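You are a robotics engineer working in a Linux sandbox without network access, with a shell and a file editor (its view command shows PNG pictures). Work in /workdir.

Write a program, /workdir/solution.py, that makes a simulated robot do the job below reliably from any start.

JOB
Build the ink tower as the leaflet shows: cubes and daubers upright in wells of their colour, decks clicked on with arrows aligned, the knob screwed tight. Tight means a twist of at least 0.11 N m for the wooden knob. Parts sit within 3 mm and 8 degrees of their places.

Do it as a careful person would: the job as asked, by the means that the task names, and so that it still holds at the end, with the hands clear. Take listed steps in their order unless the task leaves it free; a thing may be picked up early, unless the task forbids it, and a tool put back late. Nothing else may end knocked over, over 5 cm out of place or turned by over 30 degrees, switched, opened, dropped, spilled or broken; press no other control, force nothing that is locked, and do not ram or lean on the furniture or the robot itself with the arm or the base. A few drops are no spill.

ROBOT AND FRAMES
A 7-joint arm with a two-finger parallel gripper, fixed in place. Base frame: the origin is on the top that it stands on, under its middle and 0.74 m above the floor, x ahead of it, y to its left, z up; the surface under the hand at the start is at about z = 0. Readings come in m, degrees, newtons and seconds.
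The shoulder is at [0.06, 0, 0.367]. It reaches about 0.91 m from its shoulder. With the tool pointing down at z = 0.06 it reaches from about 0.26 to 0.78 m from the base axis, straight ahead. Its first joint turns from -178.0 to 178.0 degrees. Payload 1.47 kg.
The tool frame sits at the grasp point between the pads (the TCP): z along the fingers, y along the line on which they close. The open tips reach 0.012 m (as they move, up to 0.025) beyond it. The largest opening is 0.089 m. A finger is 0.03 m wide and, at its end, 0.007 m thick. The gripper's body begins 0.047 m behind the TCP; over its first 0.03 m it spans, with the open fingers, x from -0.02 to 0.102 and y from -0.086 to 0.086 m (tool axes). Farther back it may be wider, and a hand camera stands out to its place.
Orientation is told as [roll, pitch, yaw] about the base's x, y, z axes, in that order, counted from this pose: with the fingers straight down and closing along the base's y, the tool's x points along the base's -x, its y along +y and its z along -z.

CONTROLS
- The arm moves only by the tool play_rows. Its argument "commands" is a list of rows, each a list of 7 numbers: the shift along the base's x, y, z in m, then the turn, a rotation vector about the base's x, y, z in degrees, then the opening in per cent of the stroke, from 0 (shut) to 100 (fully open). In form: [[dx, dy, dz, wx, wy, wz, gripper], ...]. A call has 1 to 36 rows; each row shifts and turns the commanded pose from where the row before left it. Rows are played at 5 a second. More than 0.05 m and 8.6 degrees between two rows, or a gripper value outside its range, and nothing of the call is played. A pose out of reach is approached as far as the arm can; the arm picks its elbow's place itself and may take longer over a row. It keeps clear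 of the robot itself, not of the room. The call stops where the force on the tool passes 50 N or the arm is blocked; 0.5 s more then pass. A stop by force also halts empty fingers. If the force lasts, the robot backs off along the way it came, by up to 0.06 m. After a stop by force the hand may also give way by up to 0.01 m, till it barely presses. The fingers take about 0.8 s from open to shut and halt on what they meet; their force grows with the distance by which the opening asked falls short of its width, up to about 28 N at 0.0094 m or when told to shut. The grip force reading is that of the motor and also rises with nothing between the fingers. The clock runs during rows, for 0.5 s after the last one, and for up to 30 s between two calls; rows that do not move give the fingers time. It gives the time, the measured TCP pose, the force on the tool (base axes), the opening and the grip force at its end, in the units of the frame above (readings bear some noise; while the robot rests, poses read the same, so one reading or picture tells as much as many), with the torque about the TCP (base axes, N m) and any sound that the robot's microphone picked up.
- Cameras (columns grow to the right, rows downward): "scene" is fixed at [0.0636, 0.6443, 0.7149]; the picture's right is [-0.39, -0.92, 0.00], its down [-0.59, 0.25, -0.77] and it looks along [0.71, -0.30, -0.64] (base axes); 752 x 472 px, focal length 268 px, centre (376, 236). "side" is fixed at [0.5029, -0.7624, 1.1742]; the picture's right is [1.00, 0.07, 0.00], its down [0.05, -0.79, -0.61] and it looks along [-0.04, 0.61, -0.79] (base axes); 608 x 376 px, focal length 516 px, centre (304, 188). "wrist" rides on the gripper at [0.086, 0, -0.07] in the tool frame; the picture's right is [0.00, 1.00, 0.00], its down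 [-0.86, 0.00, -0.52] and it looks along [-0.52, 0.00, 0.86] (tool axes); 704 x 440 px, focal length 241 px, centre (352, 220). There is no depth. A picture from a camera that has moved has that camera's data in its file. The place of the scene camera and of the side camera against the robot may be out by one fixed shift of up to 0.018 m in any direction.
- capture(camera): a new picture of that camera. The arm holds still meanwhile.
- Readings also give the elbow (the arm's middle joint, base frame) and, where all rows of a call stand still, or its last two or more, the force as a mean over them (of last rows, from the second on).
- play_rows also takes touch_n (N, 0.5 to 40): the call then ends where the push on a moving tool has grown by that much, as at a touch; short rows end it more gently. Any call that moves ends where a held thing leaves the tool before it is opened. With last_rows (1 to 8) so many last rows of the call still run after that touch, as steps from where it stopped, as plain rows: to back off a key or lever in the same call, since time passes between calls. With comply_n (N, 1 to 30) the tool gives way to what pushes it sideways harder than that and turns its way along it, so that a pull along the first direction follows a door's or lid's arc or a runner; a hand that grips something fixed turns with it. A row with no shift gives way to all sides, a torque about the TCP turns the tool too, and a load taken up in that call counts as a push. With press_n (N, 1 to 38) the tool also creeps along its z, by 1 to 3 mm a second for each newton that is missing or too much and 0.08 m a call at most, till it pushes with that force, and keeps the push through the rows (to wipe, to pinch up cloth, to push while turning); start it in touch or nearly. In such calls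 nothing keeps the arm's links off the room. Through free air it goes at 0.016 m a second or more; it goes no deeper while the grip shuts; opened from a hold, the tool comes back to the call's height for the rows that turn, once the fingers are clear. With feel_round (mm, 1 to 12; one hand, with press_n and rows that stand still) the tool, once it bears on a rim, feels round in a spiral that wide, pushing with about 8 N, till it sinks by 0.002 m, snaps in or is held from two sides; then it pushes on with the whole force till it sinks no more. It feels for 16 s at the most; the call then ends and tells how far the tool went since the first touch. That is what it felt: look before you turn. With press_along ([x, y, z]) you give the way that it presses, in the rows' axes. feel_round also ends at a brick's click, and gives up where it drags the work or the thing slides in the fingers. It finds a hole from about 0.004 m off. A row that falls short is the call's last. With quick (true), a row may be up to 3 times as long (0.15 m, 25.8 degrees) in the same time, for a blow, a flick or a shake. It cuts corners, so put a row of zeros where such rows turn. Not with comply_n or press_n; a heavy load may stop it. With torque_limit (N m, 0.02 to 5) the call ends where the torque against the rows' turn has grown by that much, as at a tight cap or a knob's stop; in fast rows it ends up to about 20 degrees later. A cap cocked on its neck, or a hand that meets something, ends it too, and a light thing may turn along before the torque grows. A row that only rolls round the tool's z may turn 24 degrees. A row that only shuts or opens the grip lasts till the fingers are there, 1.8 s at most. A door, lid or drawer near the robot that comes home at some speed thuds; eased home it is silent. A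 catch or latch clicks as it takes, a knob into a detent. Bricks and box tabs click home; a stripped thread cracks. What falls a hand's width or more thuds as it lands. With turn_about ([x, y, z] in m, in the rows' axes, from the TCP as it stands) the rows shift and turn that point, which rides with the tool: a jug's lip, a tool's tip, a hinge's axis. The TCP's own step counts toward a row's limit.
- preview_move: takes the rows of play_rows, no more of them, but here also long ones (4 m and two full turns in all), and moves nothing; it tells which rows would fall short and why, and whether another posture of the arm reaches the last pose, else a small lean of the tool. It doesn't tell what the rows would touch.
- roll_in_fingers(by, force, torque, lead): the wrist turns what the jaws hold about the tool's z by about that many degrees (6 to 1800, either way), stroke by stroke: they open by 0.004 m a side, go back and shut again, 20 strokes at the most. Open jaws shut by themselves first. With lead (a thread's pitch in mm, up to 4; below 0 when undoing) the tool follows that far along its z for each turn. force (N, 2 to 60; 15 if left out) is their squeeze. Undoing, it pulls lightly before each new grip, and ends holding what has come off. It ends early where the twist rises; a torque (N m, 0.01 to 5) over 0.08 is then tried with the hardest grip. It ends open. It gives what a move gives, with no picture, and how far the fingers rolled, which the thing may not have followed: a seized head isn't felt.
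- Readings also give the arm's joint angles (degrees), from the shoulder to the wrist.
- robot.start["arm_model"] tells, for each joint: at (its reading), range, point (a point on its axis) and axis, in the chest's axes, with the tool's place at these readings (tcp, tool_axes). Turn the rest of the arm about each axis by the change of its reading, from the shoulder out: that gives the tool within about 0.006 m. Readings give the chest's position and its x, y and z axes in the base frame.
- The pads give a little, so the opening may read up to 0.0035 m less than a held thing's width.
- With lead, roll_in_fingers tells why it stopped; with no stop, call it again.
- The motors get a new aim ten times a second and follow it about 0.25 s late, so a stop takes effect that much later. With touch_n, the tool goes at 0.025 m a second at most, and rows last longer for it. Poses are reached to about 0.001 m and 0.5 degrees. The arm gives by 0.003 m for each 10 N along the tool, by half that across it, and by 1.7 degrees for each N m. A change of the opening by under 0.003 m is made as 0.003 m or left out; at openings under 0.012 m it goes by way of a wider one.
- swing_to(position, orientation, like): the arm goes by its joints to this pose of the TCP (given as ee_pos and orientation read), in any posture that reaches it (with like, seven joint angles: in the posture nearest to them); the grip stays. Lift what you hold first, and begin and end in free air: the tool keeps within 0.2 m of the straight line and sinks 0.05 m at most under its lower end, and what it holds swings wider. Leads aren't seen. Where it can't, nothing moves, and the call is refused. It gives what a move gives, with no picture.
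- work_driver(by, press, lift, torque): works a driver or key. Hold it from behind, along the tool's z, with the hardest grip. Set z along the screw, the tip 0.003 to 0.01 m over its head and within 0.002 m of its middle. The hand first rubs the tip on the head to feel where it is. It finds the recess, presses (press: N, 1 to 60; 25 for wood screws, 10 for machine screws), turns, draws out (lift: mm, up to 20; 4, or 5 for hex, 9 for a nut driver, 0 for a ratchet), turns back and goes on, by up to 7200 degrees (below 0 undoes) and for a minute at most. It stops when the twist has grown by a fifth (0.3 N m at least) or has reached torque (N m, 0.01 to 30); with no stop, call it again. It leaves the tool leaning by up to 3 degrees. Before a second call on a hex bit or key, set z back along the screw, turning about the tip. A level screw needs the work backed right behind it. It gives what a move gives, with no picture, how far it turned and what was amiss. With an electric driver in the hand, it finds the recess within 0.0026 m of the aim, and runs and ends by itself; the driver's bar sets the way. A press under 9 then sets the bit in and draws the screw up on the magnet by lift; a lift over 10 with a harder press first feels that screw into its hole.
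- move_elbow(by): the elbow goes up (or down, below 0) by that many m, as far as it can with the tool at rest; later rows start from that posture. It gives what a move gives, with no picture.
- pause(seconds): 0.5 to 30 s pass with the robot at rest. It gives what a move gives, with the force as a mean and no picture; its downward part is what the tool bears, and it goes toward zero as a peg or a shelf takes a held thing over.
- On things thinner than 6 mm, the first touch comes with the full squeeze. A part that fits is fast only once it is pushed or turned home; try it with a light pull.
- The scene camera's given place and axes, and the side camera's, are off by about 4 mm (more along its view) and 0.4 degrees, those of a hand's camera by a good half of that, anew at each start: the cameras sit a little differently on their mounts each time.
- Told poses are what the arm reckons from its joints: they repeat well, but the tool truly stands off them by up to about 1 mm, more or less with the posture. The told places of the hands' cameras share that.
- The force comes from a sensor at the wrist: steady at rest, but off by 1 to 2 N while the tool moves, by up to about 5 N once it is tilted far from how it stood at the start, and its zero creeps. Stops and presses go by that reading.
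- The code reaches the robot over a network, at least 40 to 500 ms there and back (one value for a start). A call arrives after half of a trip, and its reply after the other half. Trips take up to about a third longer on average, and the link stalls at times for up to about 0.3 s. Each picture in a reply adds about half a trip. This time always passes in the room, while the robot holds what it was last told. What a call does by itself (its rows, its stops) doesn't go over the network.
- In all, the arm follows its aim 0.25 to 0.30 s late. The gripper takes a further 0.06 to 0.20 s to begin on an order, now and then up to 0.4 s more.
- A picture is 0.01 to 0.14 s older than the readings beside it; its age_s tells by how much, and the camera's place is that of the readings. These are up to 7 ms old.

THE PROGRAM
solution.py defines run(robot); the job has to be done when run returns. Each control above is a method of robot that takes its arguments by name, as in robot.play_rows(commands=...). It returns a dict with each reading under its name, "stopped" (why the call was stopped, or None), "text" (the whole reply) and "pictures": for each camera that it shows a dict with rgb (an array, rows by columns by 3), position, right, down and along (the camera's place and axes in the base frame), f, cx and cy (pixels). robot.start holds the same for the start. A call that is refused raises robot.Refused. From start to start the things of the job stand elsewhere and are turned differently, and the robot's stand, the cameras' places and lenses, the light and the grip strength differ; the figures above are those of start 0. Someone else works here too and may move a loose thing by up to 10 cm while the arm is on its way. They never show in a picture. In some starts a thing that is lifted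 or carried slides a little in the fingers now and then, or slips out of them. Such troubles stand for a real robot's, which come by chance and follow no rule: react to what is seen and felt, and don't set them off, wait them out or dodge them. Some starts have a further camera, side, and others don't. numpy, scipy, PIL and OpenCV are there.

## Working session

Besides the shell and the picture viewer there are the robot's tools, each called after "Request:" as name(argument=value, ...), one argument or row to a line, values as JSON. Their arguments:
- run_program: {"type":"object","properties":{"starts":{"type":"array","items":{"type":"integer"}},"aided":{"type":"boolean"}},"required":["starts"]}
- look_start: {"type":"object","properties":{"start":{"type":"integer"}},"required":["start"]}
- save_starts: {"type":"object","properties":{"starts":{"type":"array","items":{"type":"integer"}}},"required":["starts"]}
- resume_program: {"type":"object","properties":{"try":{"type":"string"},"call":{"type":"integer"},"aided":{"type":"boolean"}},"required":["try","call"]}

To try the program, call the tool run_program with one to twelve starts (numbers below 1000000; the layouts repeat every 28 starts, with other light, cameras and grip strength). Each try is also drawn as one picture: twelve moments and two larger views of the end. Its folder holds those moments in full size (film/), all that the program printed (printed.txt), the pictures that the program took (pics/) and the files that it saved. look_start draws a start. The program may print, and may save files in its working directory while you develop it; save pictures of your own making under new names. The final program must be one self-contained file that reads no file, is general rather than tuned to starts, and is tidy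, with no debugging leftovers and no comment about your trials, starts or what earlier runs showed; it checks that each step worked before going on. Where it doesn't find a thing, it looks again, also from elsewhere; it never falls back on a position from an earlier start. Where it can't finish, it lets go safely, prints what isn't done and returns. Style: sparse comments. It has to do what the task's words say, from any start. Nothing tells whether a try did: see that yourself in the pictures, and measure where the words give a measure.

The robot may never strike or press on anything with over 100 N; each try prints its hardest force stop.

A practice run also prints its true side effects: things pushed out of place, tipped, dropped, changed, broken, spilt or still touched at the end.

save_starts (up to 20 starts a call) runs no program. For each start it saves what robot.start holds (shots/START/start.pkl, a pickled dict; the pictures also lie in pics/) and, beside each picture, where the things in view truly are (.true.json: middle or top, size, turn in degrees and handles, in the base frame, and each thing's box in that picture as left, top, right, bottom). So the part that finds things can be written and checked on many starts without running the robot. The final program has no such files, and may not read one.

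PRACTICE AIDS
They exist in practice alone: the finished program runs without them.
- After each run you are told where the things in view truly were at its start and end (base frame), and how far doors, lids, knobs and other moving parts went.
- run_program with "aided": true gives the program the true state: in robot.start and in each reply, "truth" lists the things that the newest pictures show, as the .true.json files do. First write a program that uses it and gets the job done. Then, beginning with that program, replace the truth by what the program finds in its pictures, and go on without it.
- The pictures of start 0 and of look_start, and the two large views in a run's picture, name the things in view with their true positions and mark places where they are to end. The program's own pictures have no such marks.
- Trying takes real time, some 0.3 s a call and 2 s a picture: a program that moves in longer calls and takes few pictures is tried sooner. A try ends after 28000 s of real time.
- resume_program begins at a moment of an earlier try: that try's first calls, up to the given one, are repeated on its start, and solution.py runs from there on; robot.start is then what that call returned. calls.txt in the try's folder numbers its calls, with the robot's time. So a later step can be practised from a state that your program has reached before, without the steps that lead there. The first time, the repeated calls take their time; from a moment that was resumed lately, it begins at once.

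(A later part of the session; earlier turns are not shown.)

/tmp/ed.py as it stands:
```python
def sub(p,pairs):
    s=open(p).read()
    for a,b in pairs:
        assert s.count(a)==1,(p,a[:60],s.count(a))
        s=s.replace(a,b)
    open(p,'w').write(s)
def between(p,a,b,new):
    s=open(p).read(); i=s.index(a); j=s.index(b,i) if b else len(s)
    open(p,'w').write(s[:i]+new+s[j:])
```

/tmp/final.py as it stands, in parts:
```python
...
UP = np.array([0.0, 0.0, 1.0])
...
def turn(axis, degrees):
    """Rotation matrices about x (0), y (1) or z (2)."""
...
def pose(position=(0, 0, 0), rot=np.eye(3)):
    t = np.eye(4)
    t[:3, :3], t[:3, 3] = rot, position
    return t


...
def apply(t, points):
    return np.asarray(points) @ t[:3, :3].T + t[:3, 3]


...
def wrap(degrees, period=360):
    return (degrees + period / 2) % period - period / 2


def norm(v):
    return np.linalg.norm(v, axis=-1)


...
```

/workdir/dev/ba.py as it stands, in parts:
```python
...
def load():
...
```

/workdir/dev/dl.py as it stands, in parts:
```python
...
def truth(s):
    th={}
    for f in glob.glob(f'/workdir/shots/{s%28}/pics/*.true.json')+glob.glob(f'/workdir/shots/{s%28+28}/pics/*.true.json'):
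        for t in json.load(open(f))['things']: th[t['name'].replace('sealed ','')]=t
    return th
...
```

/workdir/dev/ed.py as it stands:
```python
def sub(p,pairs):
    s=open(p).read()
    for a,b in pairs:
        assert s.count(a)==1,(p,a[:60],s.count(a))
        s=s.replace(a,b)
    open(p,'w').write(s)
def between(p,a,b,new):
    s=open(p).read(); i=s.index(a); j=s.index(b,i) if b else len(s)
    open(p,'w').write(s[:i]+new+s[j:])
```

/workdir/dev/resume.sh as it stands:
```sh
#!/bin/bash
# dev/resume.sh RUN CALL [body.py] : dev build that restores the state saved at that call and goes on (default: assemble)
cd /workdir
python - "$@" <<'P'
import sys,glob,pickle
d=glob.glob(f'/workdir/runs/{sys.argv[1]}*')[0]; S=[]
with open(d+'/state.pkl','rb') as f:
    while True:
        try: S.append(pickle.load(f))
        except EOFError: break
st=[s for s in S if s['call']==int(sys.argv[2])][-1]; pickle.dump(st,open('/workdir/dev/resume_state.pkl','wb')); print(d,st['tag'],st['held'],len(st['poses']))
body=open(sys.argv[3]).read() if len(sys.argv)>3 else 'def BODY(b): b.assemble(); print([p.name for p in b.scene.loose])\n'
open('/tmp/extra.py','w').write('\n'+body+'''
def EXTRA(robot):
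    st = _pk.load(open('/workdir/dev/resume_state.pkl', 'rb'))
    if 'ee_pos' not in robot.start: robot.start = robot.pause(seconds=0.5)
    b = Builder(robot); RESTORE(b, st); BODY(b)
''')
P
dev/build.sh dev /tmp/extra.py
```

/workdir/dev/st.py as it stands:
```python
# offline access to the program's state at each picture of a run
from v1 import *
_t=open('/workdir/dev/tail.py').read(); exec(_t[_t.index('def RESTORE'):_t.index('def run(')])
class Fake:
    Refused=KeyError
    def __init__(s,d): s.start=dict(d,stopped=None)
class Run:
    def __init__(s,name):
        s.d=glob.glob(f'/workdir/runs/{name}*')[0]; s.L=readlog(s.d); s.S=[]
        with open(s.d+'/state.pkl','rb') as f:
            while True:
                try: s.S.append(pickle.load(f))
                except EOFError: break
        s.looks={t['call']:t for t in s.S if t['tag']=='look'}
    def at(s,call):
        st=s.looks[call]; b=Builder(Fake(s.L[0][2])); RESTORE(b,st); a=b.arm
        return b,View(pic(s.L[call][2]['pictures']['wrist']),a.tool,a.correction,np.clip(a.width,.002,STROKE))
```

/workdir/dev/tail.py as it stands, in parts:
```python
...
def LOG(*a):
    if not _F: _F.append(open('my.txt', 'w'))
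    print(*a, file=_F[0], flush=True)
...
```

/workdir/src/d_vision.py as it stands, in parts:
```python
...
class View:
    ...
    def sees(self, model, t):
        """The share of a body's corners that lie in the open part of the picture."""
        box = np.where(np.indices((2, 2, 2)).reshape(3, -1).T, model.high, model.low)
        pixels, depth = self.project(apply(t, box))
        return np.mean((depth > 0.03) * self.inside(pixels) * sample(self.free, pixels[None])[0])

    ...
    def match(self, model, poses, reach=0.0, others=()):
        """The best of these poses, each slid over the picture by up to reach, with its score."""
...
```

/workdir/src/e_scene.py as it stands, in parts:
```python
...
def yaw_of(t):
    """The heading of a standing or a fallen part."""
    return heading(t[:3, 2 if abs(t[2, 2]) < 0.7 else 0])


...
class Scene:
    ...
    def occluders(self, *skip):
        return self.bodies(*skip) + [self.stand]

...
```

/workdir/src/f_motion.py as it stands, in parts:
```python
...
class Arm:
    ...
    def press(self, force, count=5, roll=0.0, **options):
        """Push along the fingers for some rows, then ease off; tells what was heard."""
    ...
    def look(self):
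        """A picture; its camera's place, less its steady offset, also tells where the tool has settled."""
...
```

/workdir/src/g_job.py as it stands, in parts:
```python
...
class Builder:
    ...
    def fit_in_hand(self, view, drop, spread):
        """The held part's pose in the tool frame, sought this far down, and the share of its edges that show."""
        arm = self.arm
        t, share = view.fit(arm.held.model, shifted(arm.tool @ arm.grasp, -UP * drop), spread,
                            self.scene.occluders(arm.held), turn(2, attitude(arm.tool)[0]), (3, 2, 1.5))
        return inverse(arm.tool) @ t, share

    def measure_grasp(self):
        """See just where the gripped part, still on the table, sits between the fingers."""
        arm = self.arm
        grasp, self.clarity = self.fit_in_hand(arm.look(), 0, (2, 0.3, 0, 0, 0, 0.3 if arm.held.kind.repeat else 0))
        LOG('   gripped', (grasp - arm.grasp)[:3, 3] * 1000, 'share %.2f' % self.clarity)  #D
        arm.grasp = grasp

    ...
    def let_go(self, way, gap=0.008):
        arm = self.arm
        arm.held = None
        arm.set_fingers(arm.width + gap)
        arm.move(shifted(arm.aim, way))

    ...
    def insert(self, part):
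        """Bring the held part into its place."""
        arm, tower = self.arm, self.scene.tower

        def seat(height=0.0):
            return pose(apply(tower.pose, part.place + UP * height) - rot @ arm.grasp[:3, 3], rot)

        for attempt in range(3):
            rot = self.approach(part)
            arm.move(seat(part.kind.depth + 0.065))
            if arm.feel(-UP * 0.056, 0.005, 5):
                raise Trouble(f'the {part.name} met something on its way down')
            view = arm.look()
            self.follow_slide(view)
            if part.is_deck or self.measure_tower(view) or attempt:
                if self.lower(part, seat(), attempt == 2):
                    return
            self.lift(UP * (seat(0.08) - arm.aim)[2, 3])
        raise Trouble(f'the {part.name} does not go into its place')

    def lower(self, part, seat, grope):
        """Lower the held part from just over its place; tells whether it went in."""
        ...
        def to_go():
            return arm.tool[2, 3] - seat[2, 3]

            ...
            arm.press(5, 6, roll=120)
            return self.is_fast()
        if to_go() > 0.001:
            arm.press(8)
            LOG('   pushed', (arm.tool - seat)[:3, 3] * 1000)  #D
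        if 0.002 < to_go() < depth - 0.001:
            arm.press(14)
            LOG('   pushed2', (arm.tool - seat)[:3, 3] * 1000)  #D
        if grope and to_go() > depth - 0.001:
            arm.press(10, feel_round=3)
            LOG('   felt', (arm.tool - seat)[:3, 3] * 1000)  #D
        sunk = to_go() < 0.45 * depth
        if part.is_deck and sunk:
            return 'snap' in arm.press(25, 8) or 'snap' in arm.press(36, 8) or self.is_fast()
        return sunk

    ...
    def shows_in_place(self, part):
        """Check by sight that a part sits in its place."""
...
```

```bash
cd /workdir; cat > dev/reg.py <<'P'
import glob,re,collections,sys
import numpy as np
np.set_printoptions(precision=2,suppress=True)
D=collections.defaultdict(list)
for f in sorted(sum((glob.glob(f'/workdir/runs/{p}*/my.txt') for p in sys.argv[1:]),[])):
    cur='';g=None
    for l in open(f):
        s=l.strip(); n=[float(x) for x in re.findall(r'-?\d+\.?\d*',s)]
        if s.startswith('=='): cur=s[3:].split(' call')[0].split()[-1]; g=None
        if s.startswith('gripped'): g=n; att=0
        if s.startswith('aligned'): al=n
        if s.startswith('touched') and g: D[cur].append([g[0],g[1],g[3],n[3],n[4],n[2],*al[:2],*n[:2]]); g=None
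for k,v in D.items():
    v=np.array(v); b=np.polyfit(v[:,0],v[:,3],1)
    print(k,len(v),'g',v[:,0].mean().round(2),v[:,0].std().round(2),'t',v[:,3:5].mean(0),v[:,3:5].std(0),'fit',b,'resid %.2f'%(v[:,3]-np.polyval(b,v[:,0])).std())
    hi=v[:,5]>(2.0 if k!='knob' else 8.5)
    print('   stuck',hi.sum(),'g',v[hi,0].mean().round(2),v[hi,0].std().round(2),'t',v[hi,3:5].mean(0),v[hi,3:5].std(0),'| by g:',[(e,int(((v[:,0]>=e)&(v[:,0]<e+.4)).sum()),int((hi&(v[:,0]>=e)&(v[:,0]<e+.4)).sum())) for e in (-1.4,-1,-.6,-.2,.2,.6,1)])
P
python dev/reg.py 02 03; cat src/d_vision.py | sed -n 1,215p
```

```text
cube 611 g -0.39 0.42 t [-0.1   0.01] [0.34 0.36] fit [ 0.17 -0.03] resid 0.33
   stuck 145 g -0.45 0.47 t [-0.02  0.05] [0.35 0.43] | by g: [(-1.4, 40, 16), (-1, 158, 39), (-0.6, 207, 43), (-0.2, 157, 33), (0.2, 46, 12), (0.6, 7, 1), (1, 0, 0)]
deck 152 g -0.1 0.42 t [-0.16 -0.06] [0.33 0.33] fit [ 0.25 -0.13] resid 0.31
   stuck 51 g -0.05 0.45 t [-0.19 -0.03] [0.41 0.32] | by g: [(-1.4, 0, 0), (-1, 8, 3), (-0.6, 58, 18), (-0.2, 58, 17), (0.2, 20, 10), (0.6, 6, 2), (1, 1, 0)]
dauber 294 g -0.7 0.48 t [-0.17 -0.03] [0.35 0.35] fit [ 0.14 -0.08] resid 0.35
   stuck 95 g -0.85 0.49 t [-0.06 -0.06] [0.42 0.32] | by g: [(-1.4, 53, 23), (-1, 96, 31), (-0.6, 85, 21), (-0.2, 34, 7), (0.2, 3, 2), (0.6, 2, 0), (1, 1, 0)]
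knob 72 g -0.46 0.63 t [-0.46  0.01] [0.49 0.29] fit [ 0.45 -0.25] resid 0.40
   stuck 3 g -1.1 0.65 t [-0.48  0.22] [0.83 0.14] | by g: [(-1.4, 8, 0), (-1, 15, 0), (-0.6, 15, 0), (-0.2, 16, 1), (0.2, 10, 0), (0.6, 2, 0), (1, 0, 0)]
# ---------------------------------------------------------------- pictures

def features(rgb):
    """Two colour contrasts and a little of the brightness."""
    r, g, b = np.moveaxis(np.asarray(rgb, np.float32), -1, 0)
    total = r + g + b + 90
    return np.stack([1.6 * (r - g) / total, (r + g - 2 * b) / (2 * total), 0.14 * np.log(total)], -1)


def hue_of(rgb):
    r, g, b = np.moveaxis(np.asarray(rgb, float), -1, 0)
    return np.degrees(np.arctan2(3 ** 0.5 * (g - b), 2 * r - g - b))


def chroma(rgb):
    return (rgb - np.mean(rgb, -1, keepdims=True)) / (np.max(rgb, -1, keepdims=True) + 5)


def ink_misfit(rgb, level, ink):
    """How far a colour seen at some level of light is from an ink: plain, in the table's shade or in glare."""
    colour = np.array(COLOURS[ink])
    looks = np.array([colour, colour * (0.7, 0.67, 0.6), np.minimum(1.3 * colour + 15, 255)])
    return (abs(wrap(hue_of(rgb) - hue_of(looks))) / 120 + abs(norm(chroma(rgb)) - norm(chroma(looks)))
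            + 0.1 * abs(np.log((rgb.sum() + 1) / level / looks.sum(1)))).min()


def blur(image, sigma):
    return cv2.GaussianBlur(image, (0, 0), sigma)


def sample(image, pixels):
    at = (pixels - 0.5).astype(np.float32)
    return cv2.remap(image, at[..., 0], at[..., 1], cv2.INTER_LINEAR, borderMode=cv2.BORDER_REPLICATE)


class View:
    """A picture from the hand with its camera's pose, its lighting, and what the hand hides in it."""

    def __init__(self, picture, tool, correction=np.eye(4), opening=STROKE):
        self.told = tool @ CAMERA_MOUNT
        self.camera = self.told @ correction
        self.f, self.centre = picture['f'], np.array([picture['cx'], picture['cy']])
        self.rgb = picture['rgb'].astype(np.float32)
        self.size = np.array(self.rgb.shape[1::-1])
        self.hand = [(hand_model(opening), tool)]
        self.measure_light()

    def measure_light(self):
        """The table top is the reference for colour and brightness."""
        small = cv2.resize(self.rgb, tuple(self.size // 4), interpolation=cv2.INTER_AREA)
        pixels = np.stack(np.meshgrid(*(np.arange(n) * 4 + 2.0 for n in self.size // 4)), -1)
        near = norm(self.ground(pixels)[..., :2] - (0.2, 0)) < 0.8
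        value, hue = small.max(-1), hue_of(small)
        vivid = 1 - small.min(-1) / (value + 1)
        tan = near & (hue > 22) & (hue < 68) & (vivid > 0.13) & (vivid < 0.52) & (value > 80)
        if tan.sum() < 100:
            tan = value >= np.median(value)
        unclipped = tan & (value < 250)
        typical = np.median(small[unclipped if unclipped.sum() > 200 else tan], 0)
        balance = typical / COLOURS['table']
        self.balance = balance / balance.mean()
        off = norm((features(small) - features(typical))[..., :2])
        weight = np.float32(tan & (off < np.where(value < 250, 0.035, 0.07)))[..., None] + 1e-9
        local = blur(small * weight, 5) + 0.02 * blur(small * weight, 20) + 1e-4 * typical
        local /= (blur(weight, 5) + 0.02 * blur(weight, 20) + 1e-4)[..., None]
        self.table = cv2.resize(local.astype(np.float32), tuple(self.size))
        self.contrast = features(self.rgb) - features(self.table)
        hidden = self.cast([], pixels.reshape(-1, 2))[2].reshape(value.shape) == 'hand'
        self.free = cv2.resize((~hidden).astype(np.float32), tuple(self.size))

    def table_at(self, pixel):
        return sample(self.table, np.reshape(pixel, (1, 1, 2)))[0, 0]

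    def level(self, pixel):
        return self.table_at(pixel)[2] / self.balance[2] / COLOURS['table'][2]

    def lit(self, colours, pixel):
        """How model colours and the table should look near a pixel."""
        return np.minimum(np.asarray(colours) * self.balance * self.level(pixel), 255), self.table_at(pixel)

    def project(self, points):
        c = apply(inverse(self.camera), points)
        return c[..., :2] / np.maximum(c[..., 2:], 1e-3) * self.f + self.centre, c[..., 2]

    def rays(self, pixels):
        flat = (pixels - self.centre) / self.f
        return flat @ self.camera[:3, :2].T + self.camera[:3, 2]

    def ground(self, pixels, height=0.0):
        rays = self.rays(pixels)
        return self.camera[:3, 3] + rays * (height - self.camera[2, 3]) / np.minimum(rays[..., 2:], -1e-3)

    def inside(self, pixels, margin=0):
        return ((pixels > margin) & (pixels < self.size - margin)).all(-1)

    def cast(self, bodies, pixels):
        """Depth, colour, colour name and body number of what lies at these pixels."""
        rays = self.rays(pixels)
        unit = rays / norm(rays)[:, None]
        depth, colour = np.full(len(rays), np.inf), np.tile(np.float32(COLOURS['table']), (len(rays), 1))
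        name, owner = np.full(len(rays), 'table', 'U6'), np.full(len(rays), -1)
        for k, (model, t) in enumerate(bodies + self.hand):
            towards = apply(t, model.centre) - self.camera[:3, 3]
            near = np.flatnonzero(towards @ towards - (unit @ towards) ** 2 < model.radius ** 2)
            if not len(near):
                continue
            origin, local = apply(inverse(t), self.camera[:3, 3]), rays[near] @ t[:3, :3]
            for solid in model.solids:
                enter, normal = solid.cast(origin, local)
                first = enter < depth[near]
                i = near[first]
                depth[i], owner[i], name[i] = enter[first], k, solid.name if k < len(bodies) else 'hand'
                colour[i] = solid.colour * (0.7 + 0.3 * normal[first] @ t[2, :3])[:, None]
        return depth, colour, name, owner

    def sees(self, model, t):
        """The share of a body's corners that lie in the open part of the picture."""
        box = np.where(np.indices((2, 2, 2)).reshape(3, -1).T, model.high, model.low)
        pixels, depth = self.project(apply(t, box))
        return np.mean((depth > 0.03) * self.inside(pixels) * sample(self.free, pixels[None])[0])

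    def seeds(self, model, others, count):
        """Places on the table where the picture shows the model's colours."""
        grid = np.stack(np.meshgrid(*(np.arange(n) * 2 + 1.0 for n in self.size // 2)), -1)
        rgb = cv2.resize(self.rgb, tuple(self.size // 2), interpolation=cv2.INTER_AREA) / self.balance
        hue, vivid = hue_of(rgb), (rgb.max(-1) - rgb.min(-1)) / (rgb.max(-1) + 30)
        differs = np.minimum(norm(sample(self.contrast, grid)[..., :2]) / 0.07, 1) ** 2
        deck = len(model.inks) > 1
        height = model.solids[-1].high[2] if deck else 0.017
        scale = model.radius * self.f / max(self.camera[2, 3] - height, 0.1) / 2
        points = self.ground(grid, height)
        level = sample(self.free, grid) * (norm(points[..., :2] - SHOULDER[:2]) < 1)
        for ink in model.inks:
            width = 10 if ink in ('wood', 'orange', 'yellow') else 22
            like = np.exp(-(wrap(hue - hue_of(COLOURS[ink])) / width) ** 2) * np.minimum(vivid / 0.25, 1) * differs
            level *= blur(np.float32(like), max(0.8, scale * (0.4 if deck else 0.2))) ** (1 / len(model.inks))
        span = 2 * int(max(2, scale * 0.4)) + 1
        peaks = (level >= cv2.dilate(level, np.ones((span, span)))) & (level > (0.003 if deck else 0.08))
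        order = np.argsort(-level[peaks])
        unclaimed = self.cast(others, grid[peaks][order])[3] < 0
        return points[peaks][order][unclaimed][:count]

    def paleness(self, points):
        """1 where the picture is white at these points, -1 where it shows bare table."""
        pixels, depth = self.project(points)
        seen = (depth > 0.05) * self.inside(pixels, 2) * (sample(self.free, pixels) > 0.99)
        rgb, contrast = sample(self.rgb, pixels) / self.balance, sample(self.contrast, pixels)
        white = (rgb.min(-1) > 0.86 * rgb.max(-1)) & (contrast[..., 2] > -0.08)
        return seen * np.where(white, 1.0, -1.0 * (norm(contrast[..., :2]) < 0.03))

    def match(self, model, poses, reach=0.0, others=()):
        """The best of these poses, each slid over the picture by up to reach, with its score."""
        middle, depth = self.project(apply(poses[0], model.centre))
        if depth < 0.03 or not self.inside(middle, -20):
            return None, poses[0]
        size = model.radius * self.f / depth * norm(self.rays(middle)) ** 0.7
        step = max(1.0, size / (26 if len(model.inks) > 1 else 14))
        half, slide = int(size / step * 1.1) + 2, int(np.ceil(reach * self.f / depth / step))
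        offsets = np.arange(-half - slide, half + slide + 1) * step
        grid = middle + np.stack(np.meshgrid(offsets, offsets), -1)
        inner = grid[slide:slide + 2 * half + 1, slide:slide + 2 * half + 1]
        valid = self.inside(grid) * np.float32(self.cast(list(others), grid.reshape(-1, 2))[0] > depth - model.radius * 0.5).reshape(grid.shape[:2])
        soft = 1.3 if len(poses) > 1 and len(model.inks) > 1 else 0.8
        seen = blur(sample(blur(self.contrast, 0.4 * step), grid) * valid[..., None], soft * 0.8)
        best = None, poses[0]
        for t in poses:
            _, colour, _, owner = self.cast([(model, t)] + list(others), inner.reshape(-1, 2))
            mine = (owner == 0).reshape(inner.shape[:2])
            colour, table = self.lit(colour, middle)
            drawn = blur(np.float32((features(colour) - features(table)).reshape(*mine.shape, 3) * mine[..., None]), soft)
            area = cv2.dilate(np.float32(mine), np.ones((5, 5))) * np.float32(owner <= 0).reshape(mine.shape)
            energy = (drawn ** 2).sum(-1) * area
            shown = cv2.matchTemplate(valid, energy, cv2.TM_CCORR)
            both = cv2.matchTemplate(seen, drawn * area[..., None], cv2.TM_CCORR)
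            score = 2 * both / (shown + cv2.matchTemplate((seen ** 2).sum(-1), area, cv2.TM_CCORR) + 1e-6)
            score[shown <= 0.4 * energy.sum()] = -1
            row, col = np.unravel_index(score.argmax(), score.shape)
            if score[row, col] > (-1 if best[0] is None else best[0]):
                centre = apply(t, model.centre)
                moved = self.ground(middle + step * np.array([col - slide, row - slide]), centre[2])
                best = float(score[row, col]), shifted(t, moved - centre if slide else 0)
        return best

    def ink_at(self, model, t, others, choices):
        """Which of these inks a one-coloured part shows."""
        middle, depth = self.project(apply(t, model.centre))
        offsets = np.linspace(-1, 1, 31) * model.radius * self.f / depth
        grid = (middle + np.stack(np.meshgrid(offsets, offsets), -1)).reshape(-1, 2)
        _, _, name, owner = self.cast([(model, t)] + list(others), grid)
        grid = grid[(owner == 0) & (name == model.inks[0]) & self.inside(grid)]
        if len(grid) < 5:
            return None
        rgb = sample(self.rgb, grid[None])[0] / self.balance
        apart = norm(chroma(rgb) - chroma(COLOURS['table']))
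        seen = rgb[apart >= np.median(apart)].mean(0)
        return min(choices, key=lambda ink: ink_misfit(seen, self.level(middle), ink))

    def outline(self, model, t, others):
        """Edge points of a model that should show, their normals and colour steps."""
        points = apply(t, model.edges[:, :3])
        pixels, depth = self.project(points)
        along = self.project(points + 1e-4 * model.edges[:, 3:] @ t[:3, :3].T)[0] - pixels
        normal = along[:, ::-1] * (-1, 1) / (norm(along)[:, None] + 1e-9)
        bodies = [(model, t)] + list(others)
        i = np.flatnonzero(self.inside(pixels, 5) & (depth > 0.02))
        i = i[self.cast(bodies, pixels[i])[0] > depth[i] - 0.0007]
        sides = [self.cast(bodies, pixels[i] + s * normal[i]) for s in (-1.2, -0.15, 0.15, 1.2)]
        step = sides[3][1] - sides[0][1]
        keep = (sides[1][2] != sides[2][2]) & (sides[0][2] == sides[1][2]) & (sides[2][2] == sides[3][2])
        keep &= (sides[0][2] != 'hand') & (sides[3][2] != 'hand') & (norm(step) > 25)
        return model.edges[i[keep], :3], normal[i[keep]], step[keep]

    def find_edges(self, points, normal, step, reach):
        """The pixels near these points where the picture makes such a step, and which were found."""
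        pixels = self.project(points)[0]
```

```bash
cd /workdir; sed -n 215,300p src/d_vision.py
```

```text
        pixels = self.project(points)[0]
        offsets = np.arange(-reach - 1, reach + 1.01, 0.25)
        profile = sample(self.rgb, pixels[:, None] + normal[:, None] * offsets[:, None]) / self.balance
        wanted = step - 0.7 * step.mean(1, keepdims=True)
        level = np.einsum('nsc,nc->ns', profile, wanted) / (step * wanted).sum(1, keepdims=True)
        rise = level[:, 6:] - level[:, :-6]
        k = rise[:, 1:-1].argmax(1) + 1
        before, peak, after = (rise[np.arange(len(k)), k + d] for d in (-1, 0, 1))
        found = (peak >= before) & (peak >= after) & (peak > 0.2)
        shift = offsets[3:-3][k] + 0.125 * (before - after) / np.minimum(before - 2 * peak + after, -1e-6)
        return pixels + normal * (shift * found)[:, None], found

    def residuals(self, points, normal, target):
        """Pixel errors across the edges, and their gradients with the points."""
        pixels, depth = self.project(points)
        slope = np.c_[normal * self.f, -(normal * (pixels - self.centre)).sum(1)] / depth[:, None]
        return ((target - pixels) * normal).sum(1), slope @ self.camera[:3, :3].T

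    def fit(self, model, guess, spread, others=(), axes=np.eye(3), reaches=(4, 3, 2, 1.5)):
        """Refine a pose; spread is its freedom in mm and degrees along and about the axes."""
        spread = np.maximum(np.r_[np.multiply(spread[:3], MM), np.radians(spread[3:])], 1e-7)
        pivot = pose(apply(guess, model.centre), axes)
        t, v, share = guess, np.zeros(6), 0.0
        for reach in reaches:
            local, normal, step = self.outline(model, t, others)
            if len(local) < 10:
                return t, 0.0
            target, found = self.find_edges(apply(t, local), normal, step, reach)
            for _ in range(4):
                points = apply(t, local)
                error, slope = self.residuals(points, normal, target)
                jac = np.c_[slope @ axes, np.cross(points - apply(t, model.centre), slope) @ axes]
                weight = found / (1 + (error / (0.3 * reach)) ** 2)
                v += np.linalg.solve(jac.T * weight @ jac + np.diag(spread ** -2.0),
                                     jac.T @ (weight * error) - v / spread ** 2)
                t = pivot @ twist(v) @ inverse(pivot) @ guess
            share = np.mean(found & (abs(error) < 0.9))
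        return t, share


def calibrate(views, model, t):
    """The hand camera's offset from its told pose, from several views of the tower base."""
    offset, drift = np.zeros(6), np.zeros((len(views), 3))
    spread = np.r_[0.003, 0.003, 0.006, np.radians([0.4] * 3), 1, 1, 1, [0.0002] * drift.size]
    for reach in (5, 4, 3, 2, 1.5, 1.5):
        rows, errors = [], []
        for k, view in enumerate(views):
            view.camera = shifted(view.told @ twist(offset), drift[k])
            local, normal, step = view.outline(model, t, [])
            if len(local) < 10:
                continue
            points = apply(t, local)
            target, found = view.find_edges(points, normal, step, reach)
            error, slope = view.residuals(points, normal, target)
            axes, eye = view.camera[:3, :3], view.camera[:3, 3]
            jac = np.zeros((len(points), len(spread)))
            jac[:, :9] = np.c_[-slope @ axes, -np.cross(points - eye, slope) @ axes,
                               slope[:, :2], np.cross(points - t[:3, 3], slope)[:, 2]]
            jac[:, 9 + 3 * k:12 + 3 * k] = -slope
            weight = found / np.sqrt(1 + (error / (0.4 * reach)) ** 2)
            rows.append(jac * weight[:, None])
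            errors.append(error * weight)
        rows.append(np.diag(1 / spread))
        errors.append(-np.r_[offset, 0, 0, 0, drift.ravel()] / spread)
        v = np.linalg.lstsq(np.vstack(rows), np.concatenate(errors), rcond=None)[0]
        offset, drift = offset + v[:6], drift + v[9:].reshape(-1, 3)
        t = pose(t[:3, 3] + (v[6], v[7], 0), turn(2, np.degrees(v[8])) @ t[:3, :3])
    return twist(offset), t


class Evidence:
    """Where a picture shows a part's colours rather than the known things."""

    def __init__(self, view, colours, bodies, unknown, point):
        self.view = view
        grid = np.stack(np.meshgrid(*(np.arange(n) * 2 + 1.0 for n in view.size // 2)), -1)
        depth, known, _, owner = (a.reshape(grid.shape[:2] + a.shape[1:]) for a in view.cast(bodies + unknown, grid.reshape(-1, 2)))
        spot = np.clip(view.project(point)[0], 0, view.size - 1)
        known = np.where(owner[..., None] < 0, sample(view.table, grid), view.lit(known, spot)[0])
        colours, table = view.lit(colours, spot)
        depth = np.minimum(depth, view.camera[2, 3] / np.maximum(-view.rays(grid)[..., 2], 0.2))
        usable = cv2.erode(np.float32((owner < len(bodies)) & (depth < 0.6)), np.ones((3, 3)), borderValue=0)
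        self.depth, known, usable = (a.repeat(2, 0).repeat(2, 1) for a in (depth, known, usable))
        seen = features(blur(view.rgb, 0.6))

        def misfit(rgb):
```

```bash
cd /workdir/dev; export OMP_NUM_THREADS=1 OPENBLAS_NUM_THREADS=1; cat > gr.py <<'P'
from st import *
out=[]
runs=sorted(glob.glob('/workdir/runs/03[012]*')+glob.glob('/workdir/runs/029*')+glob.glob('/workdir/runs/023*'))[int(sys.argv[1])::2]
for d in runs:
    R=Run(os.path.basename(d)); ev=[]; cur=None
    for l in open(d+'/my.txt'):
        s=l.strip(); n=[float(x) for x in re.findall(r'-?\d+\.?\d*',s)]
        if s.startswith('gripped'): ev.append([n,None])
        if s.startswith('touched') and ev and ev[-1][1] is None: ev[-1][1]=n
    calls=[c for c in sorted(R.looks) if R.looks[c]['held'] and R.L[c-1][0]=='play_rows' and len(R.L[c-1][1]['commands'])==1 and R.L[c-1][1]['commands'][0][6]==0 and 'touch_n' not in R.L[c-1][1]]
    if len(calls)!=len(ev): print(d,len(calls),len(ev)); continue
    for c,(g,t) in zip(calls,ev):
        if t is None: continue
        b,v=R.at(c); p=b.arm.held; y=0.3 if p.kind.repeat else 0; row=[]
        for sp in ((2,.3,0),(0,.3,2),(2,.3,2),(.3,.3,1)):
            gr,sh=b.fit_in_hand(v,0,(*sp,0,0,y)); row+=[*((gr-b.arm.grasp)[[0,2],3]*1000),sh]
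        out.append((p.kind.name,d,g[0],t[3],t[2],row))
pickle.dump(out,open('/tmp/gr%s.pkl'%sys.argv[1],'wb'))
P
(timeout 570 python gr.py 0 & timeout 570 python gr.py 1; wait); cat > gr2.py <<'P'
import pickle,numpy as np
np.set_printoptions(precision=2,suppress=True,linewidth=200)
O=sum((pickle.load(open('/tmp/gr%d.pkl'%k,'rb')) for k in (0,1)),[])
for kind in ('cube','dauber','deck','knob'):
    A=np.array([[*o[2:5],*o[5]] for o in O if o[0]==kind]); g,t=A[:,0],A[:,1]
    print(kind,len(A),'t sd %.3f'%t.std())
    for k,name in enumerate(('x','z','xz','.3x+z')):
        x,z,sh=A[:,3+3*k:6+3*k].T; e=g-x
        print('  ',name.ljust(6),'x %.2f+-%.2f z %.2f+-%.2f share %.2f'%(x.mean(),x.std(),z.mean(),z.std(),sh.mean()),'corr %.2f'%np.corrcoef(e+1e-9*np.random.randn(len(e)),t)[0,1],np.polyfit(e,t,1))
P
python gr2.py
```

```text
cube 445 t sd 0.336
   x      x -0.35+-0.42 z 0.00+-0.00 share 0.85 corr 0.07 [ 7.99 -0.09]
   z      x -0.00+-0.00 z -0.42+-0.52 share 0.84 corr 0.20 [ 0.16 -0.03]
   xz     x -0.35+-0.42 z -0.00+-0.39 share 0.85 corr 0.15 [ 0.16 -0.09]
   .3x+z  x -0.12+-0.14 z -0.27+-0.38 share 0.85 corr 0.21 [ 0.22 -0.04]
dauber 221 t sd 0.354
   x      x -0.66+-0.51 z 0.00+-0.00 share 0.49 corr 0.04 [ 4.71 -0.15]
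   z      x -0.00+-0.00 z -0.50+-0.41 share 0.47 corr 0.18 [ 0.13 -0.07]
   xz     x -0.58+-0.38 z -0.06+-0.39 share 0.49 corr 0.15 [ 0.11 -0.14]
   .3x+z  x -0.05+-0.03 z -0.45+-0.37 share 0.47 corr 0.18 [ 0.13 -0.07]
deck 112 t sd 0.347
   x      x -0.07+-0.41 z -0.00+-0.00 share 0.69 corr 0.15 [17.21 -0.12]
   z      x -0.00+-0.00 z -0.19+-0.48 share 0.67 corr 0.29 [ 0.25 -0.1 ]
   xz     x 0.01+-0.40 z -0.18+-0.34 share 0.70 corr 0.26 [ 0.57 -0.07]
   .3x+z  x 0.01+-0.36 z -0.18+-0.33 share 0.70 corr 0.33 [ 0.77 -0.05]
knob 56 t sd 0.495
   x      x -0.46+-0.65 z 0.00+-0.00 share 0.42 corr -0.06 [-10.69  -0.42]
   z      x -0.00+-0.00 z -0.45+-0.56 share 0.45 corr 0.54 [ 0.41 -0.23]
   xz     x 0.44+-0.42 z -0.83+-0.45 share 0.47 corr 0.45 [ 0.42 -0.04]
   .3x+z  x 0.01+-0.06 z -0.44+-0.48 share 0.45 corr 0.53 [ 0.44 -0.21]
```

```bash
cd /workdir; python - <<'P'
import glob,re,collections
C=collections.Counter()
for f in sorted(glob.glob('runs/0[23]*/my.txt')):
    cur='';seq=[]
    def flush():
        if ('cube' in cur or 'dauber' in cur) and 'deck' not in cur and seq:
            n=sum(s.startswith('t') for s in seq)
            C[cur.split()[1],n]+=1
            if n>1 or any(s.startswith('P') for s in seq): print(f.split('/')[1],cur,' '.join(seq))
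    for l in open(f):
        s=l.strip()
        if s.startswith('=='): flush(); cur=s[3:].split(' call')[0]; seq=[]
        if s.startswith('!!') and seq: seq.append('!')
        for k,t in (('touched','t'),('pushed2','P'),('pushed ','p'),('felt','F')):
            if s.startswith(k): seq.append(t+'%.1f'%float(re.findall(r'-?\d+\.?\d*',s[len(k):])[2]))
    flush()
print(sorted(C.items(),key=str))
P
cd dev; python - <<'P'
from st import *
for n in ('032_start312','032_start346'):
    R=Run(n); print(n,[(c,s['held'],round(s['tool'][2,3],3)) for c,s in R.looks.items() if s['held'] and 'deck' in s['held']])
P
```

```text
021_start70 orange cube t4.2 p4.4 t0.4
022_start100 purple cube t4.5 p3.3 t3.7 p-0.7
022_start100 yellow cube t4.0 p4.0 t4.8 p4.0 t3.6 p1.2
022_start100 green cube t4.4 p4.2 t4.1 p0.5
023_start109 green cube t5.6 p3.9 P-0.1
023_start120 teal cube t3.5 p3.3 P-0.2
023_start121 red dauber t7.8 p8.0 t-0.8
023_start121 blue dauber t8.2 p8.5 t7.7 p-0.6
024_start65 blue dauber t8.0 p3.4 P-0.1
024_start68 pink dauber t7.9 p7.0 P-0.7
024_start70 yellow cube t4.0 p3.7 P3.6 t-0.3
029_start216 green cube t4.0 p3.7 P-0.0
029_start274 red dauber t7.8 p7.7 P7.4 t8.2 p7.8 P7.5 t6.7 p-1.0
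029_start71 blue dauber t4.4 p4.4 P4.3 t4.3 p4.2 P4.3 t4.5 p4.5 P4.3 ! t7.6 p7.8 P7.8 t7.9 p7.6 P-1.1
030_start274 blue cube t5.8 p4.2 P4.9 t0.0
030_start283 pink cube t2.0 p2.0 P2.0
030_start287 purple cube t3.6 p3.6 P3.2 t-0.1
031_start291 teal cube t4.8 p4.3 P0.3
031_start297 red cube t6.1 p2.0 P2.0
031_start303 blue dauber t8.7 p8.7 t8.0 p1.0
032_start316 red cube t8.5 p8.5 ! ! t-0.2
032_start316 green dauber t7.8 p7.1 P-0.7
032_start318 yellow cube t4.6 p4.0 P0.1
032_start318 green cube t4.5 p4.6 P4.3 t-0.2
032_start325 green cube t3.7 p3.2 P-0.4
[(('cube', 1), 601), (('cube', 2), 8), (('cube', 3), 1), (('dauber', 1), 288), (('dauber', 2), 3), (('dauber', 3), 1), (('dauber', 5), 1)]
032_start312 [(126, 'cube deck', np.float64(0.045)), (130, 'cube deck', np.float64(0.185)), (133, 'cube deck', np.float64(0.112)), (142, 'cube deck', np.float64(0.186)), (145, 'cube deck', np.float64(0.113)), (156, 'cube deck', np.float64(0.186)), (159, 'cube deck', np.float64(0.113)), (170, 'cube deck', np.float64(0.136)), (190, 'cube deck', np.float64(0.045)), (194, 'cube deck', np.float64(0.187)), (197, 'cube deck', np.float64(0.113)), (338, 'dauber deck', np.float64(0.053)), (342, 'dauber deck', np.float64(0.235)), (345, 'dauber deck', np.float64(0.162))]
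032_start346 [(165, 'cube deck', np.float64(0.045)), (169, 'cube deck', np.float64(0.186)), (172, 'cube deck', np.float64(0.113)), (292, 'dauber deck', np.float64(0.053)), (296, 'dauber deck', np.float64(0.236)), (299, 'dauber deck', np.float64(0.162)), (310, 'dauber deck', np.float64(0.236)), (313, 'dauber deck', np.float64(0.162)), (322, 'dauber deck', np.float64(0.236)), (325, 'dauber deck', np.float64(0.162)), (335, 'dauber deck', np.float64(0.143)), (355, 'dauber deck', np.float64(0.054)), (359, 'dauber deck', np.float64(0.236)), (362, 'dauber deck', np.float64(0.171))]
```

```bash
cd /workdir; python - <<'P'
import sys; sys.path.insert(0,'/workdir/dev')
from ed import *
sub('src/g_job.py',[("""        grasp, self.clarity = self.fit_in_hand(arm.look(), 0, (2, 0.3, 0, 0, 0, 0.3 if arm.held.kind.repeat else 0))""",
"""        grasp, self.clarity = self.fit_in_hand(arm.look(), 0, (0.5, 0.3, 1.3, 0, 0, 0.3 if arm.held.kind.repeat else 0))"""),
("""                if self.lower(part, seat(), attempt == 2):""","""                if self.lower(part, seat(), attempt == 2 or part.is_deck):"""),
("""        if grope and to_go() > depth - 0.001:
            arm.press(10, feel_round=3)""","""        if grope and to_go() > 0.45 * depth:
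            arm.press(10, feel_round=3)"""),
])
P
cat > /tmp/body.py <<'P'
def BODY(b):
    arm, tower, part = b.arm, b.scene.tower, b.arm.held
    rot = arm.aim[:3, :3]
    seat = pose(apply(tower.pose, part.place) - rot @ arm.grasp[:3, 3], rot)
    LOG('lower', b.lower(part, seat, True)); LOG(arm.reply['text'][:300])
    b.let_go(UP * 0.085); LOG(b.shows_in_place(part))
P
dev/resume.sh 032_start312 133 /tmp/body.py
```

```text
/workdir/runs/032_start312 look cube deck 12
2204 solution.py
```

Request:
resume_program(
  try="032_start312",
  call=133,
)

```text
start 312: the program ran to its end; ended at 276 s after 10 calls; force stops 0; side effects: none; picture: runs/033_start312/film.png
truly, at the start (base frame, m): tower base middle [0.153, -0.217, 0.03], turned 137.0 degrees; sealed pink cube middle [0.409, -0.229, 0.011], turned -48.0 degrees; sealed orange cube middle [0.09, -0.468, 0.011], turned 74.0 degrees; sealed red cube middle [0.305, 0.124, 0.011], turned 79.0 degrees; sealed purple cube middle [0.277, -0.301, 0.011], turned 9.0 degrees; sealed yellow cube middle [0.216, 0.089, 0.011], turned -68.0 degrees; sealed green cube middle [0.15, -0.428, 0.011], turned 97.0 degrees; sealed teal cube middle [0.203, 0.036, 0.011], turned 89.0 degrees; sealed blue cube middle [0.256, -0.638, 0.011], turned 99.0 degrees; pink dauber middle [0.213, -0.395, 0.02], turned -63.0 degrees; red dauber middle [0.238, -0.083, 0.02], turned -175.0 degrees; green dauber middle [0.392, -0.54, 0.02], turned 61.0 degrees; blue dauber middle [0.222, 0.167, 0.02], turned -110.0 degrees; cube deck middle [0.335, -0.422, 0.025], turned 75.0 degrees; dauber deck middle [0.502, -0.507, 0.033], turned -42.0 degrees; wooden knob middle [0.329, -0.072, 0.015], turned 0.0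 degrees
truly, at the end (base frame, m): tower base middle [0.149, -0.27, 0.03], turned 136.0 degrees; sealed pink cube middle [0.19, -0.269, 0.026], turned -44.0 degrees; sealed orange cube middle [0.148, -0.23, 0.026], turned 136.0 degrees; sealed red cube middle [0.108, -0.271, 0.026], turned 136.0 degrees; sealed purple cube middle [0.151, -0.311, 0.026], turned -44.0 degrees; sealed yellow cube middle [0.216, 0.089, 0.011], turned -68.0 degrees; sealed green cube middle [0.15, -0.428, 0.011], turned 97.0 degrees; sealed teal cube middle [0.203, 0.036, 0.011], turned 89.0 degrees; sealed blue cube middle [0.256, -0.638, 0.011], turned 99.0 degrees; pink dauber middle [0.213, -0.395, 0.02], turned -63.0 degrees; red dauber middle [0.238, -0.083, 0.02], turned -175.0 degrees; green dauber middle [0.392, -0.54, 0.02], turned 61.0 degrees; blue dauber middle [0.222, 0.167, 0.02], turned -110.0 degrees; cube deck middle [0.147, -0.272, 0.082], turned -134.0 degrees; dauber deck middle [0.502, -0.507, 0.033], turned -42.0 degrees; wooden knob middle [0.329, -0.072, 0.015], turned 0.0 degrees
```

```bash
cd /workdir; cat runs/033_start312/my.txt | cut -c1-200 | tail -12; head -30 runs/032_start312/my.txt | grep -v "swing\|play"; cd dev; cat > yawchk.py <<'P'
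from st import *
# deck yaw estimates against the layout's truth, over all runs
for d in sorted(glob.glob('/workdir/runs/0[23]*')):
    if not os.path.exists(d+'/state.pkl'): continue
    S=[]
    with open(d+'/state.pkl','rb') as f:
        while True:
            try: S.append(pickle.load(f))
            except EOFError: break
    for n in ('tower base','cube deck','dauber deck'):
        seq=[]
        for s in S:
            if s['held']==n or n not in s['poses']: break
            p=s['poses'][n][0]
            if p is not None and (not seq or abs(wrap(seq[-1][1]-yaw_of(p)))>20): seq.append((s['call'],round(yaw_of(p))))
        T=truth(int(d.split('start')[-1])).get(n)
        if seq and T and any(abs(wrap(y-T['yaw']))>20 for _,y in seq): print(d.split('/')[-1],n,T['yaw'],seq)
P
python yawchk.py
```

```text
mean force: [0.81, 0.14, 0.92]
wrist_torque: [0.07, -0.04, -0.01]
width: 0.0179
finger_force: 28.0
joint angles: [-63.1, -1.6, -9.3, 167.4, 1.2, 12.9, 60.1]
elbow: [0.0721, -0.0428, 0.6609]
joints 
      play [ 147.2 -271.2  102.2] [ 0.3   0.31 -1.1 ] 0.0259 [-0.1, -0.3, 0.4]   
      play [ 146.9 -270.5  187.1] [-0.    1.01 -1.2 ] 0.0259 [0.0, -0.2, -0.1]   
   verify [ 0.82  1.16 -0.01] yaw 0.9 score 0.65 share 0.33
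True
END real 29 cpu 1 calls 10
      found tower base 0.79 [ 0.15 -0.22 -0.  ]
      found cube deck 0.70 [ 0.34 -0.43  0.  ]
survey [ 0.45 -0.2 ] 0.0 []
calibrated [ 0.92 -0.32 -1.42] [ 153.14 -217.02] [0.98 0.96 0.81 0.75]
      confirm cube deck score 0.55 share 0.81 [-2.19  2.9 ]
== pink cube call 18 time 53.0
   pick tower base cost 34 [-224.   -0.] [ 19.98 -19.01  85.  ] aside
   seen [-0.3   0.52  0.  ]
   shift [ -3.34 -53.73   0.  ]
   tower [-0.47 -0.08 -0.29] z 0.01 yaw -0.33 share 0.85
032_start312 cube deck 75.0 [(12, -15)]
033_start312 cube deck 75.0 [(10, 136)]
```

```bash
cd /workdir/dev; export OMP_NUM_THREADS=1 OPENBLAS_NUM_THREADS=1; cat > quarter.py <<'P'
from st import *
out=[]
runs=sorted(glob.glob('/workdir/runs/032*')+glob.glob('/workdir/runs/029*')+glob.glob('/workdir/runs/031*'))[int(sys.argv[1])::2]
for d in runs:
    R=Run(os.path.basename(d)); calls=sorted(R.looks)
    for i,c in enumerate(calls):
        s=R.looks[c]
        nxt=R.looks[calls[i+1]]['held'] if i+1<len(calls) else None
        hover=s['held'] is None and nxt and ('deck' in nxt or 'base' in nxt)
        if not (hover or i%7==0): continue
        b,v=R.at(c); sc=b.scene
        for p in [sc.tower]+[p for p in sc.loose if p.is_deck]:
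            if p.pose is None or p is b.arm.held or v.sees(p.model,p.pose)<0.45 or norm((p.pose[:3,3]-b.arm.tool[:3,3])[:2])>0.25: continue
            o=sc.occluders(p); s0,t=v.match(p.model,[p.pose],0.008,o)
            if s0 is None: continue
            q=[v.match(p.model,[t@pose(rot=turn(2,a))],0.003,o)[0] or 0 for a in (0,90,180,270)]
            out.append((os.path.basename(d),c,p.name,bool(hover and nxt==p.name),v.sees(p.model,p.pose),q))
pickle.dump(out,open('/tmp/q%s.pkl'%sys.argv[1],'wb'))
P
(timeout 570 python quarter.py 0 & timeout 570 python quarter.py 1; wait); python - <<'P'
import pickle,numpy as np
np.set_printoptions(precision=2,suppress=True,linewidth=200)
O=sum((pickle.load(open('/tmp/q%d.pkl'%k,'rb')) for k in (0,1)),[])
for n in ('tower base','cube deck','dauber deck'):
  for h in (True,False):
    Q=np.array([o[5] for o in O if o[2]==n and o[3]==h]); m=Q[:,0]-Q[:,1:].max(1)
    print(n,h,len(Q),'own',np.percentile(Q[:,0],(0,5,50)),'margin',np.percentile(m,(0,2,5,20,50)))
for o in O:
    if o[5][0]-max(o[5][1:])<0.03: print(o[:4],'%.2f'%o[4],np.array(o[5]))
P
```

```text
Traceback (most recent call last):
  File "<stdin>", line 6, in <module>
IndexError: too many indices for array: array is 1-dimensional, but 2 were indexed
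```

```bash
cd /workdir; head -32 runs/032_start346/my.txt | cut -c1-150; head -24 runs/032_start316/my.txt | cut -c1-150
```

```text
      play [446.3 120.2 359.7] [-0.7 -0.3 -0.3] 0.0889 [0.2, 0.0, 0.2]   
      swing [422.84 112.9  360.  ] [-31.   0.] [  17.  -18.   -0.  130.   -0.   68. -132.] dq 1 4.5  
      swing [422.84 112.9  360.  ] [-119.   -0.] [ 17. -18.   0. 130.   0.  68. -44.] dq 2 7.5  
      swing [422.84 112.9  360.  ] [-207.   -0.] [ 17. -18.   0. 130.   0.  68.  44.] dq 1 10.5  
      swing [422.84 112.9  360.  ] [65.  0.] [ 17. -18.  -0. 130.  -0.  68. 132.] dq 1 13.6  
      found tower base 0.79 [ 0.29  0.   -0.  ]
survey [0.48 0.21] 48.00000000000001 ['yellow cube']
      swing [359.99   2.52 200.  ] [48.  0.] [  0. -21.  -0. 161.  -0.  40. 132.] dq 1 44.0  
      swing [315.     0.48 110.  ] [-224.    0.] [  0.  -8.   0. 172.   0.  16.  44.] dq 0 47.4  
      swing [344.89   7.87 170.  ] [-136.    0.] [  2. -18.   0. 165.   0.  33. -43.] dq 1 50.7  
      swing [314.83   9.39 110.  ] [-48.  -0.] [   2.   -8.    0.  172.    0.   16. -130.] dq 3 54.0  
calibrated [-2.55  0.93  3.74] [284.27   1.58] [0.47 0.4  0.8  0.74]
!! TROUBLE the views of the tower base disagree call 17
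      swing [359.99   2.11 200.  ] [-48.  -0.] [   0.  -21.    0.  161.    0.   40. -132.] dq 1 57.6  
      swing [314.99  -1.63 110.  ] [-136.   -0.] [ -0.  -8.   0. 172.   0.  16. -45.] dq 3 60.9  
      swing [344.95   5.43 170.  ] [-224.   -0.] [  1. -18.   0. 165.   0.  33.  45.] dq 1 64.3  
      swing [314.95   4.81 110.  ] [48. -0.] [  1.  -8.   0. 172.   0.  16. 133.] dq 3 67.6  
calibrated [2.31 4.4  2.5 ] [287.44   4.22] [0.36 0.39 0.84 0.94]
!! TROUBLE the views of the tower base disagree call 25
      swing [359.95   5.56 200.  ] [49. -0.] [  1. -21.  -0. 161.  -0.  40. 132.] dq 3 71.0  
      swing [314.97   3.64 110.  ] [-223.   -0.] [  1.  -8.   0. 172.   0.  16.  44.] dq 1 74.3  
      swing [344.92   6.83 170.  ] [-135.   -0.] [  1. -18.   0. 165.   0.  33. -44.] dq 1 77.6  
      swing [314.89   7.64 110.  ] [-47.  -0.] [   2.   -8.    0.  172.    0.   16. -131.] dq 5 80.8  
calibrated [3.41 1.25 3.04] [285.89   4.44] [0.91 0.88 0.79 0.73]
      confirm red cube score -1.00 share 0.00 [0. 0.]
      swing [ 67.62 449.07 220.  ] [41.  0.] [  89.    5.    0.  130.   -0.   45. -132.] dq 6 86.2  
      found yellow cube 0.88 [ 0.27  0.54 -0.  ]
   search yellow cube []
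== pink cube call 35 time 86.2
   pick tower base cost 48 [-23.  -0.] [ 25.04 -10.84  85.  ] aside
      play [ 67.7 449.2 220.3] [0.08 0.13 0.3 ] 0.0567 [0.4, 0.0, -0.3]   
      swing [310.94  -6.4  132.5 ] [-23.  -0.] [  -1.  -16.    0.  173.    0.   23. -158.] dq 2 94.8  
      play [ 352.1 -326.2  359.3] [-0.5  0.  -0.7] 0.0888 [0.1, 0.1, -0.5]   
      swing [ 313.5  -283.09  360.  ] [-0.  0.] [-48. -18.  -0. 130.  -0.  68. 132.] dq 1 3.3  
      swing [ 313.5  -283.09  360.  ] [88. -0.] [-48. -18.   0. 130.   0.  68.  44.] dq 2 6.1  
      swing [ 313.5  -283.09  360.  ] [-184.   -0.] [-48. -18.  -0. 130.  -0.  68. -44.] dq 1 8.9  
      swing [ 313.5  -283.09  360.  ] [-96.   0.] [ -48.  -18.    0.  130.    0.   68. -132.] dq 4 11.6  
survey [0.61 0.03] 42.0 []
      swing [ 320.28 -247.11  200.  ] [-92.   0.] [ -44.   -9.   -0.  150.   -0.   39. -132.] dq 3 38.7  
      swing [ 321.83 -248.54  110.  ] [-180.   -0.] [-43.   8.  -0. 152.   0.  21. -44.] dq 4 41.7  
      confirm tower base score 0.39 share 0.39 [-1.37 -3.76]
      found tower base 0.88 [ 0.35 -0.3   0.  ]
!! TROUBLE the tower base is not where it was seen call 13
      swing [ 348.32 -303.22  200.  ] [-94.  -0.] [ -46.    2.    0.  138.   -0.   40. -132.] dq 1 45.8  
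      confirm tower base score 0.38 share 0.34 [ 12.18 -27.72]
      found tower base 0.78 [ 0.36 -0.34 -0.  ]
!! TROUBLE the tower base is not where it was seen call 15
      swing [ 364.77 -338.51  200.  ] [-96.   0.] [ -48.    8.    0.  130.   -0.   42. -132.] dq 2 48.4  
      swing [ 364.91 -338.41  110.  ] [-184.   -0.] [-48.  20.   0. 132.  -0.  28. -44.] dq 0 51.5  
      swing [ 364.04 -339.72  170.  ] [88. -0.] [-48.  12.  -0. 131.   0.  37.  44.] dq 4 54.8  
      swing [ 362.64 -338.77  110.  ] [-0. -0.] [-48.  20.  -0. 132.   0.  28. 132.] dq 2 57.9  
calibrated [-0.69  0.85  0.11] [ 363.74 -338.64] [0.67 0.85 0.97 0.91]
== pink cube call 23 time 57.9
   pick pink cube cost 10 [78.  0.] [ 0.  0. 90.] 
      play [ 362.6 -339.3  110.1] [-0.04 -0.53  0.1 ] 0.0707 [0.1, -0.1, 0.0]   
      swing [366.49 253.62 123.05] [78.  0.] [ 40.  10.   0. 144.  -0.  25. 142.] dq 0 67.0  
```

```bash
cd /workdir/dev; cat > quarter2.py <<'P'
import pickle,numpy as np
np.set_printoptions(precision=2,suppress=True,linewidth=200)
O=sum((pickle.load(open('/tmp/q%d.pkl'%k,'rb')) for k in (0,1)),[])
for n in ('tower base','cube deck','dauber deck'):
  for h in (True,False):
    Q=np.array([o[5] for o in O if o[2]==n and o[3]==h])
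    if not len(Q): continue
    m=Q[:,0]-Q[:,1:].max(1)
    print(n,h,len(Q),'own',np.percentile(Q[:,0],(0,5,50)),'margin',np.percentile(m,(0,2,5,20,50)))
for o in O:
    if o[5][0]-max(o[5][1:])<0.05: print(o[:4],'%.2f'%o[4],np.array(o[5]))
P
python quarter2.py
```

```text
tower base False 296 own [0.57 0.81 0.9 ] margin [-0.03  0.    0.17  0.28  0.38]
cube deck True 36 own [0.66 0.89 0.92] margin [-0.26  0.09  0.24  0.25  0.28]
cube deck False 39 own [0.49 0.86 0.94] margin [-0.06  0.07  0.13  0.18  0.27]
dauber deck True 37 own [0.8  0.88 0.94] margin [0.54 0.55 0.56 0.6  0.65]
dauber deck False 57 own [0.51 0.79 0.93] margin [0.12 0.17 0.31 0.45 0.65]
('031_start295', 138, 'tower base', False) 0.50 [0.75 0.58 0.42 0.77]
('029_start207', 296, 'tower base', False) 1.00 [0.69 0.69 0.69 0.69]
('029_start239', 156, 'tower base', False) 0.62 [0.71 0.5  0.31 0.75]
('029_start274', 274, 'tower base', False) 1.00 [0.71 0.71 0.71 0.71]
('029_start71', 144, 'tower base', False) 0.50 [0.75 0.57 0.44 0.77]
('031_start292', 330, 'tower base', False) 0.95 [0.92 0.92 0.92 0.92]
('031_start298', 277, 'tower base', False) 1.00 [0.87 0.88 0.83 0.53]
('032_start312', 53, 'cube deck', False) 0.88 [0.49 0.55 0.43 0.47]
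('032_start312', 121, 'cube deck', True) 0.75 [0.66 0.92 0.56 0.4 ]
('032_start346', 178, 'tower base', False) 0.97 [0.95 0.91 0.82 0.68]
```

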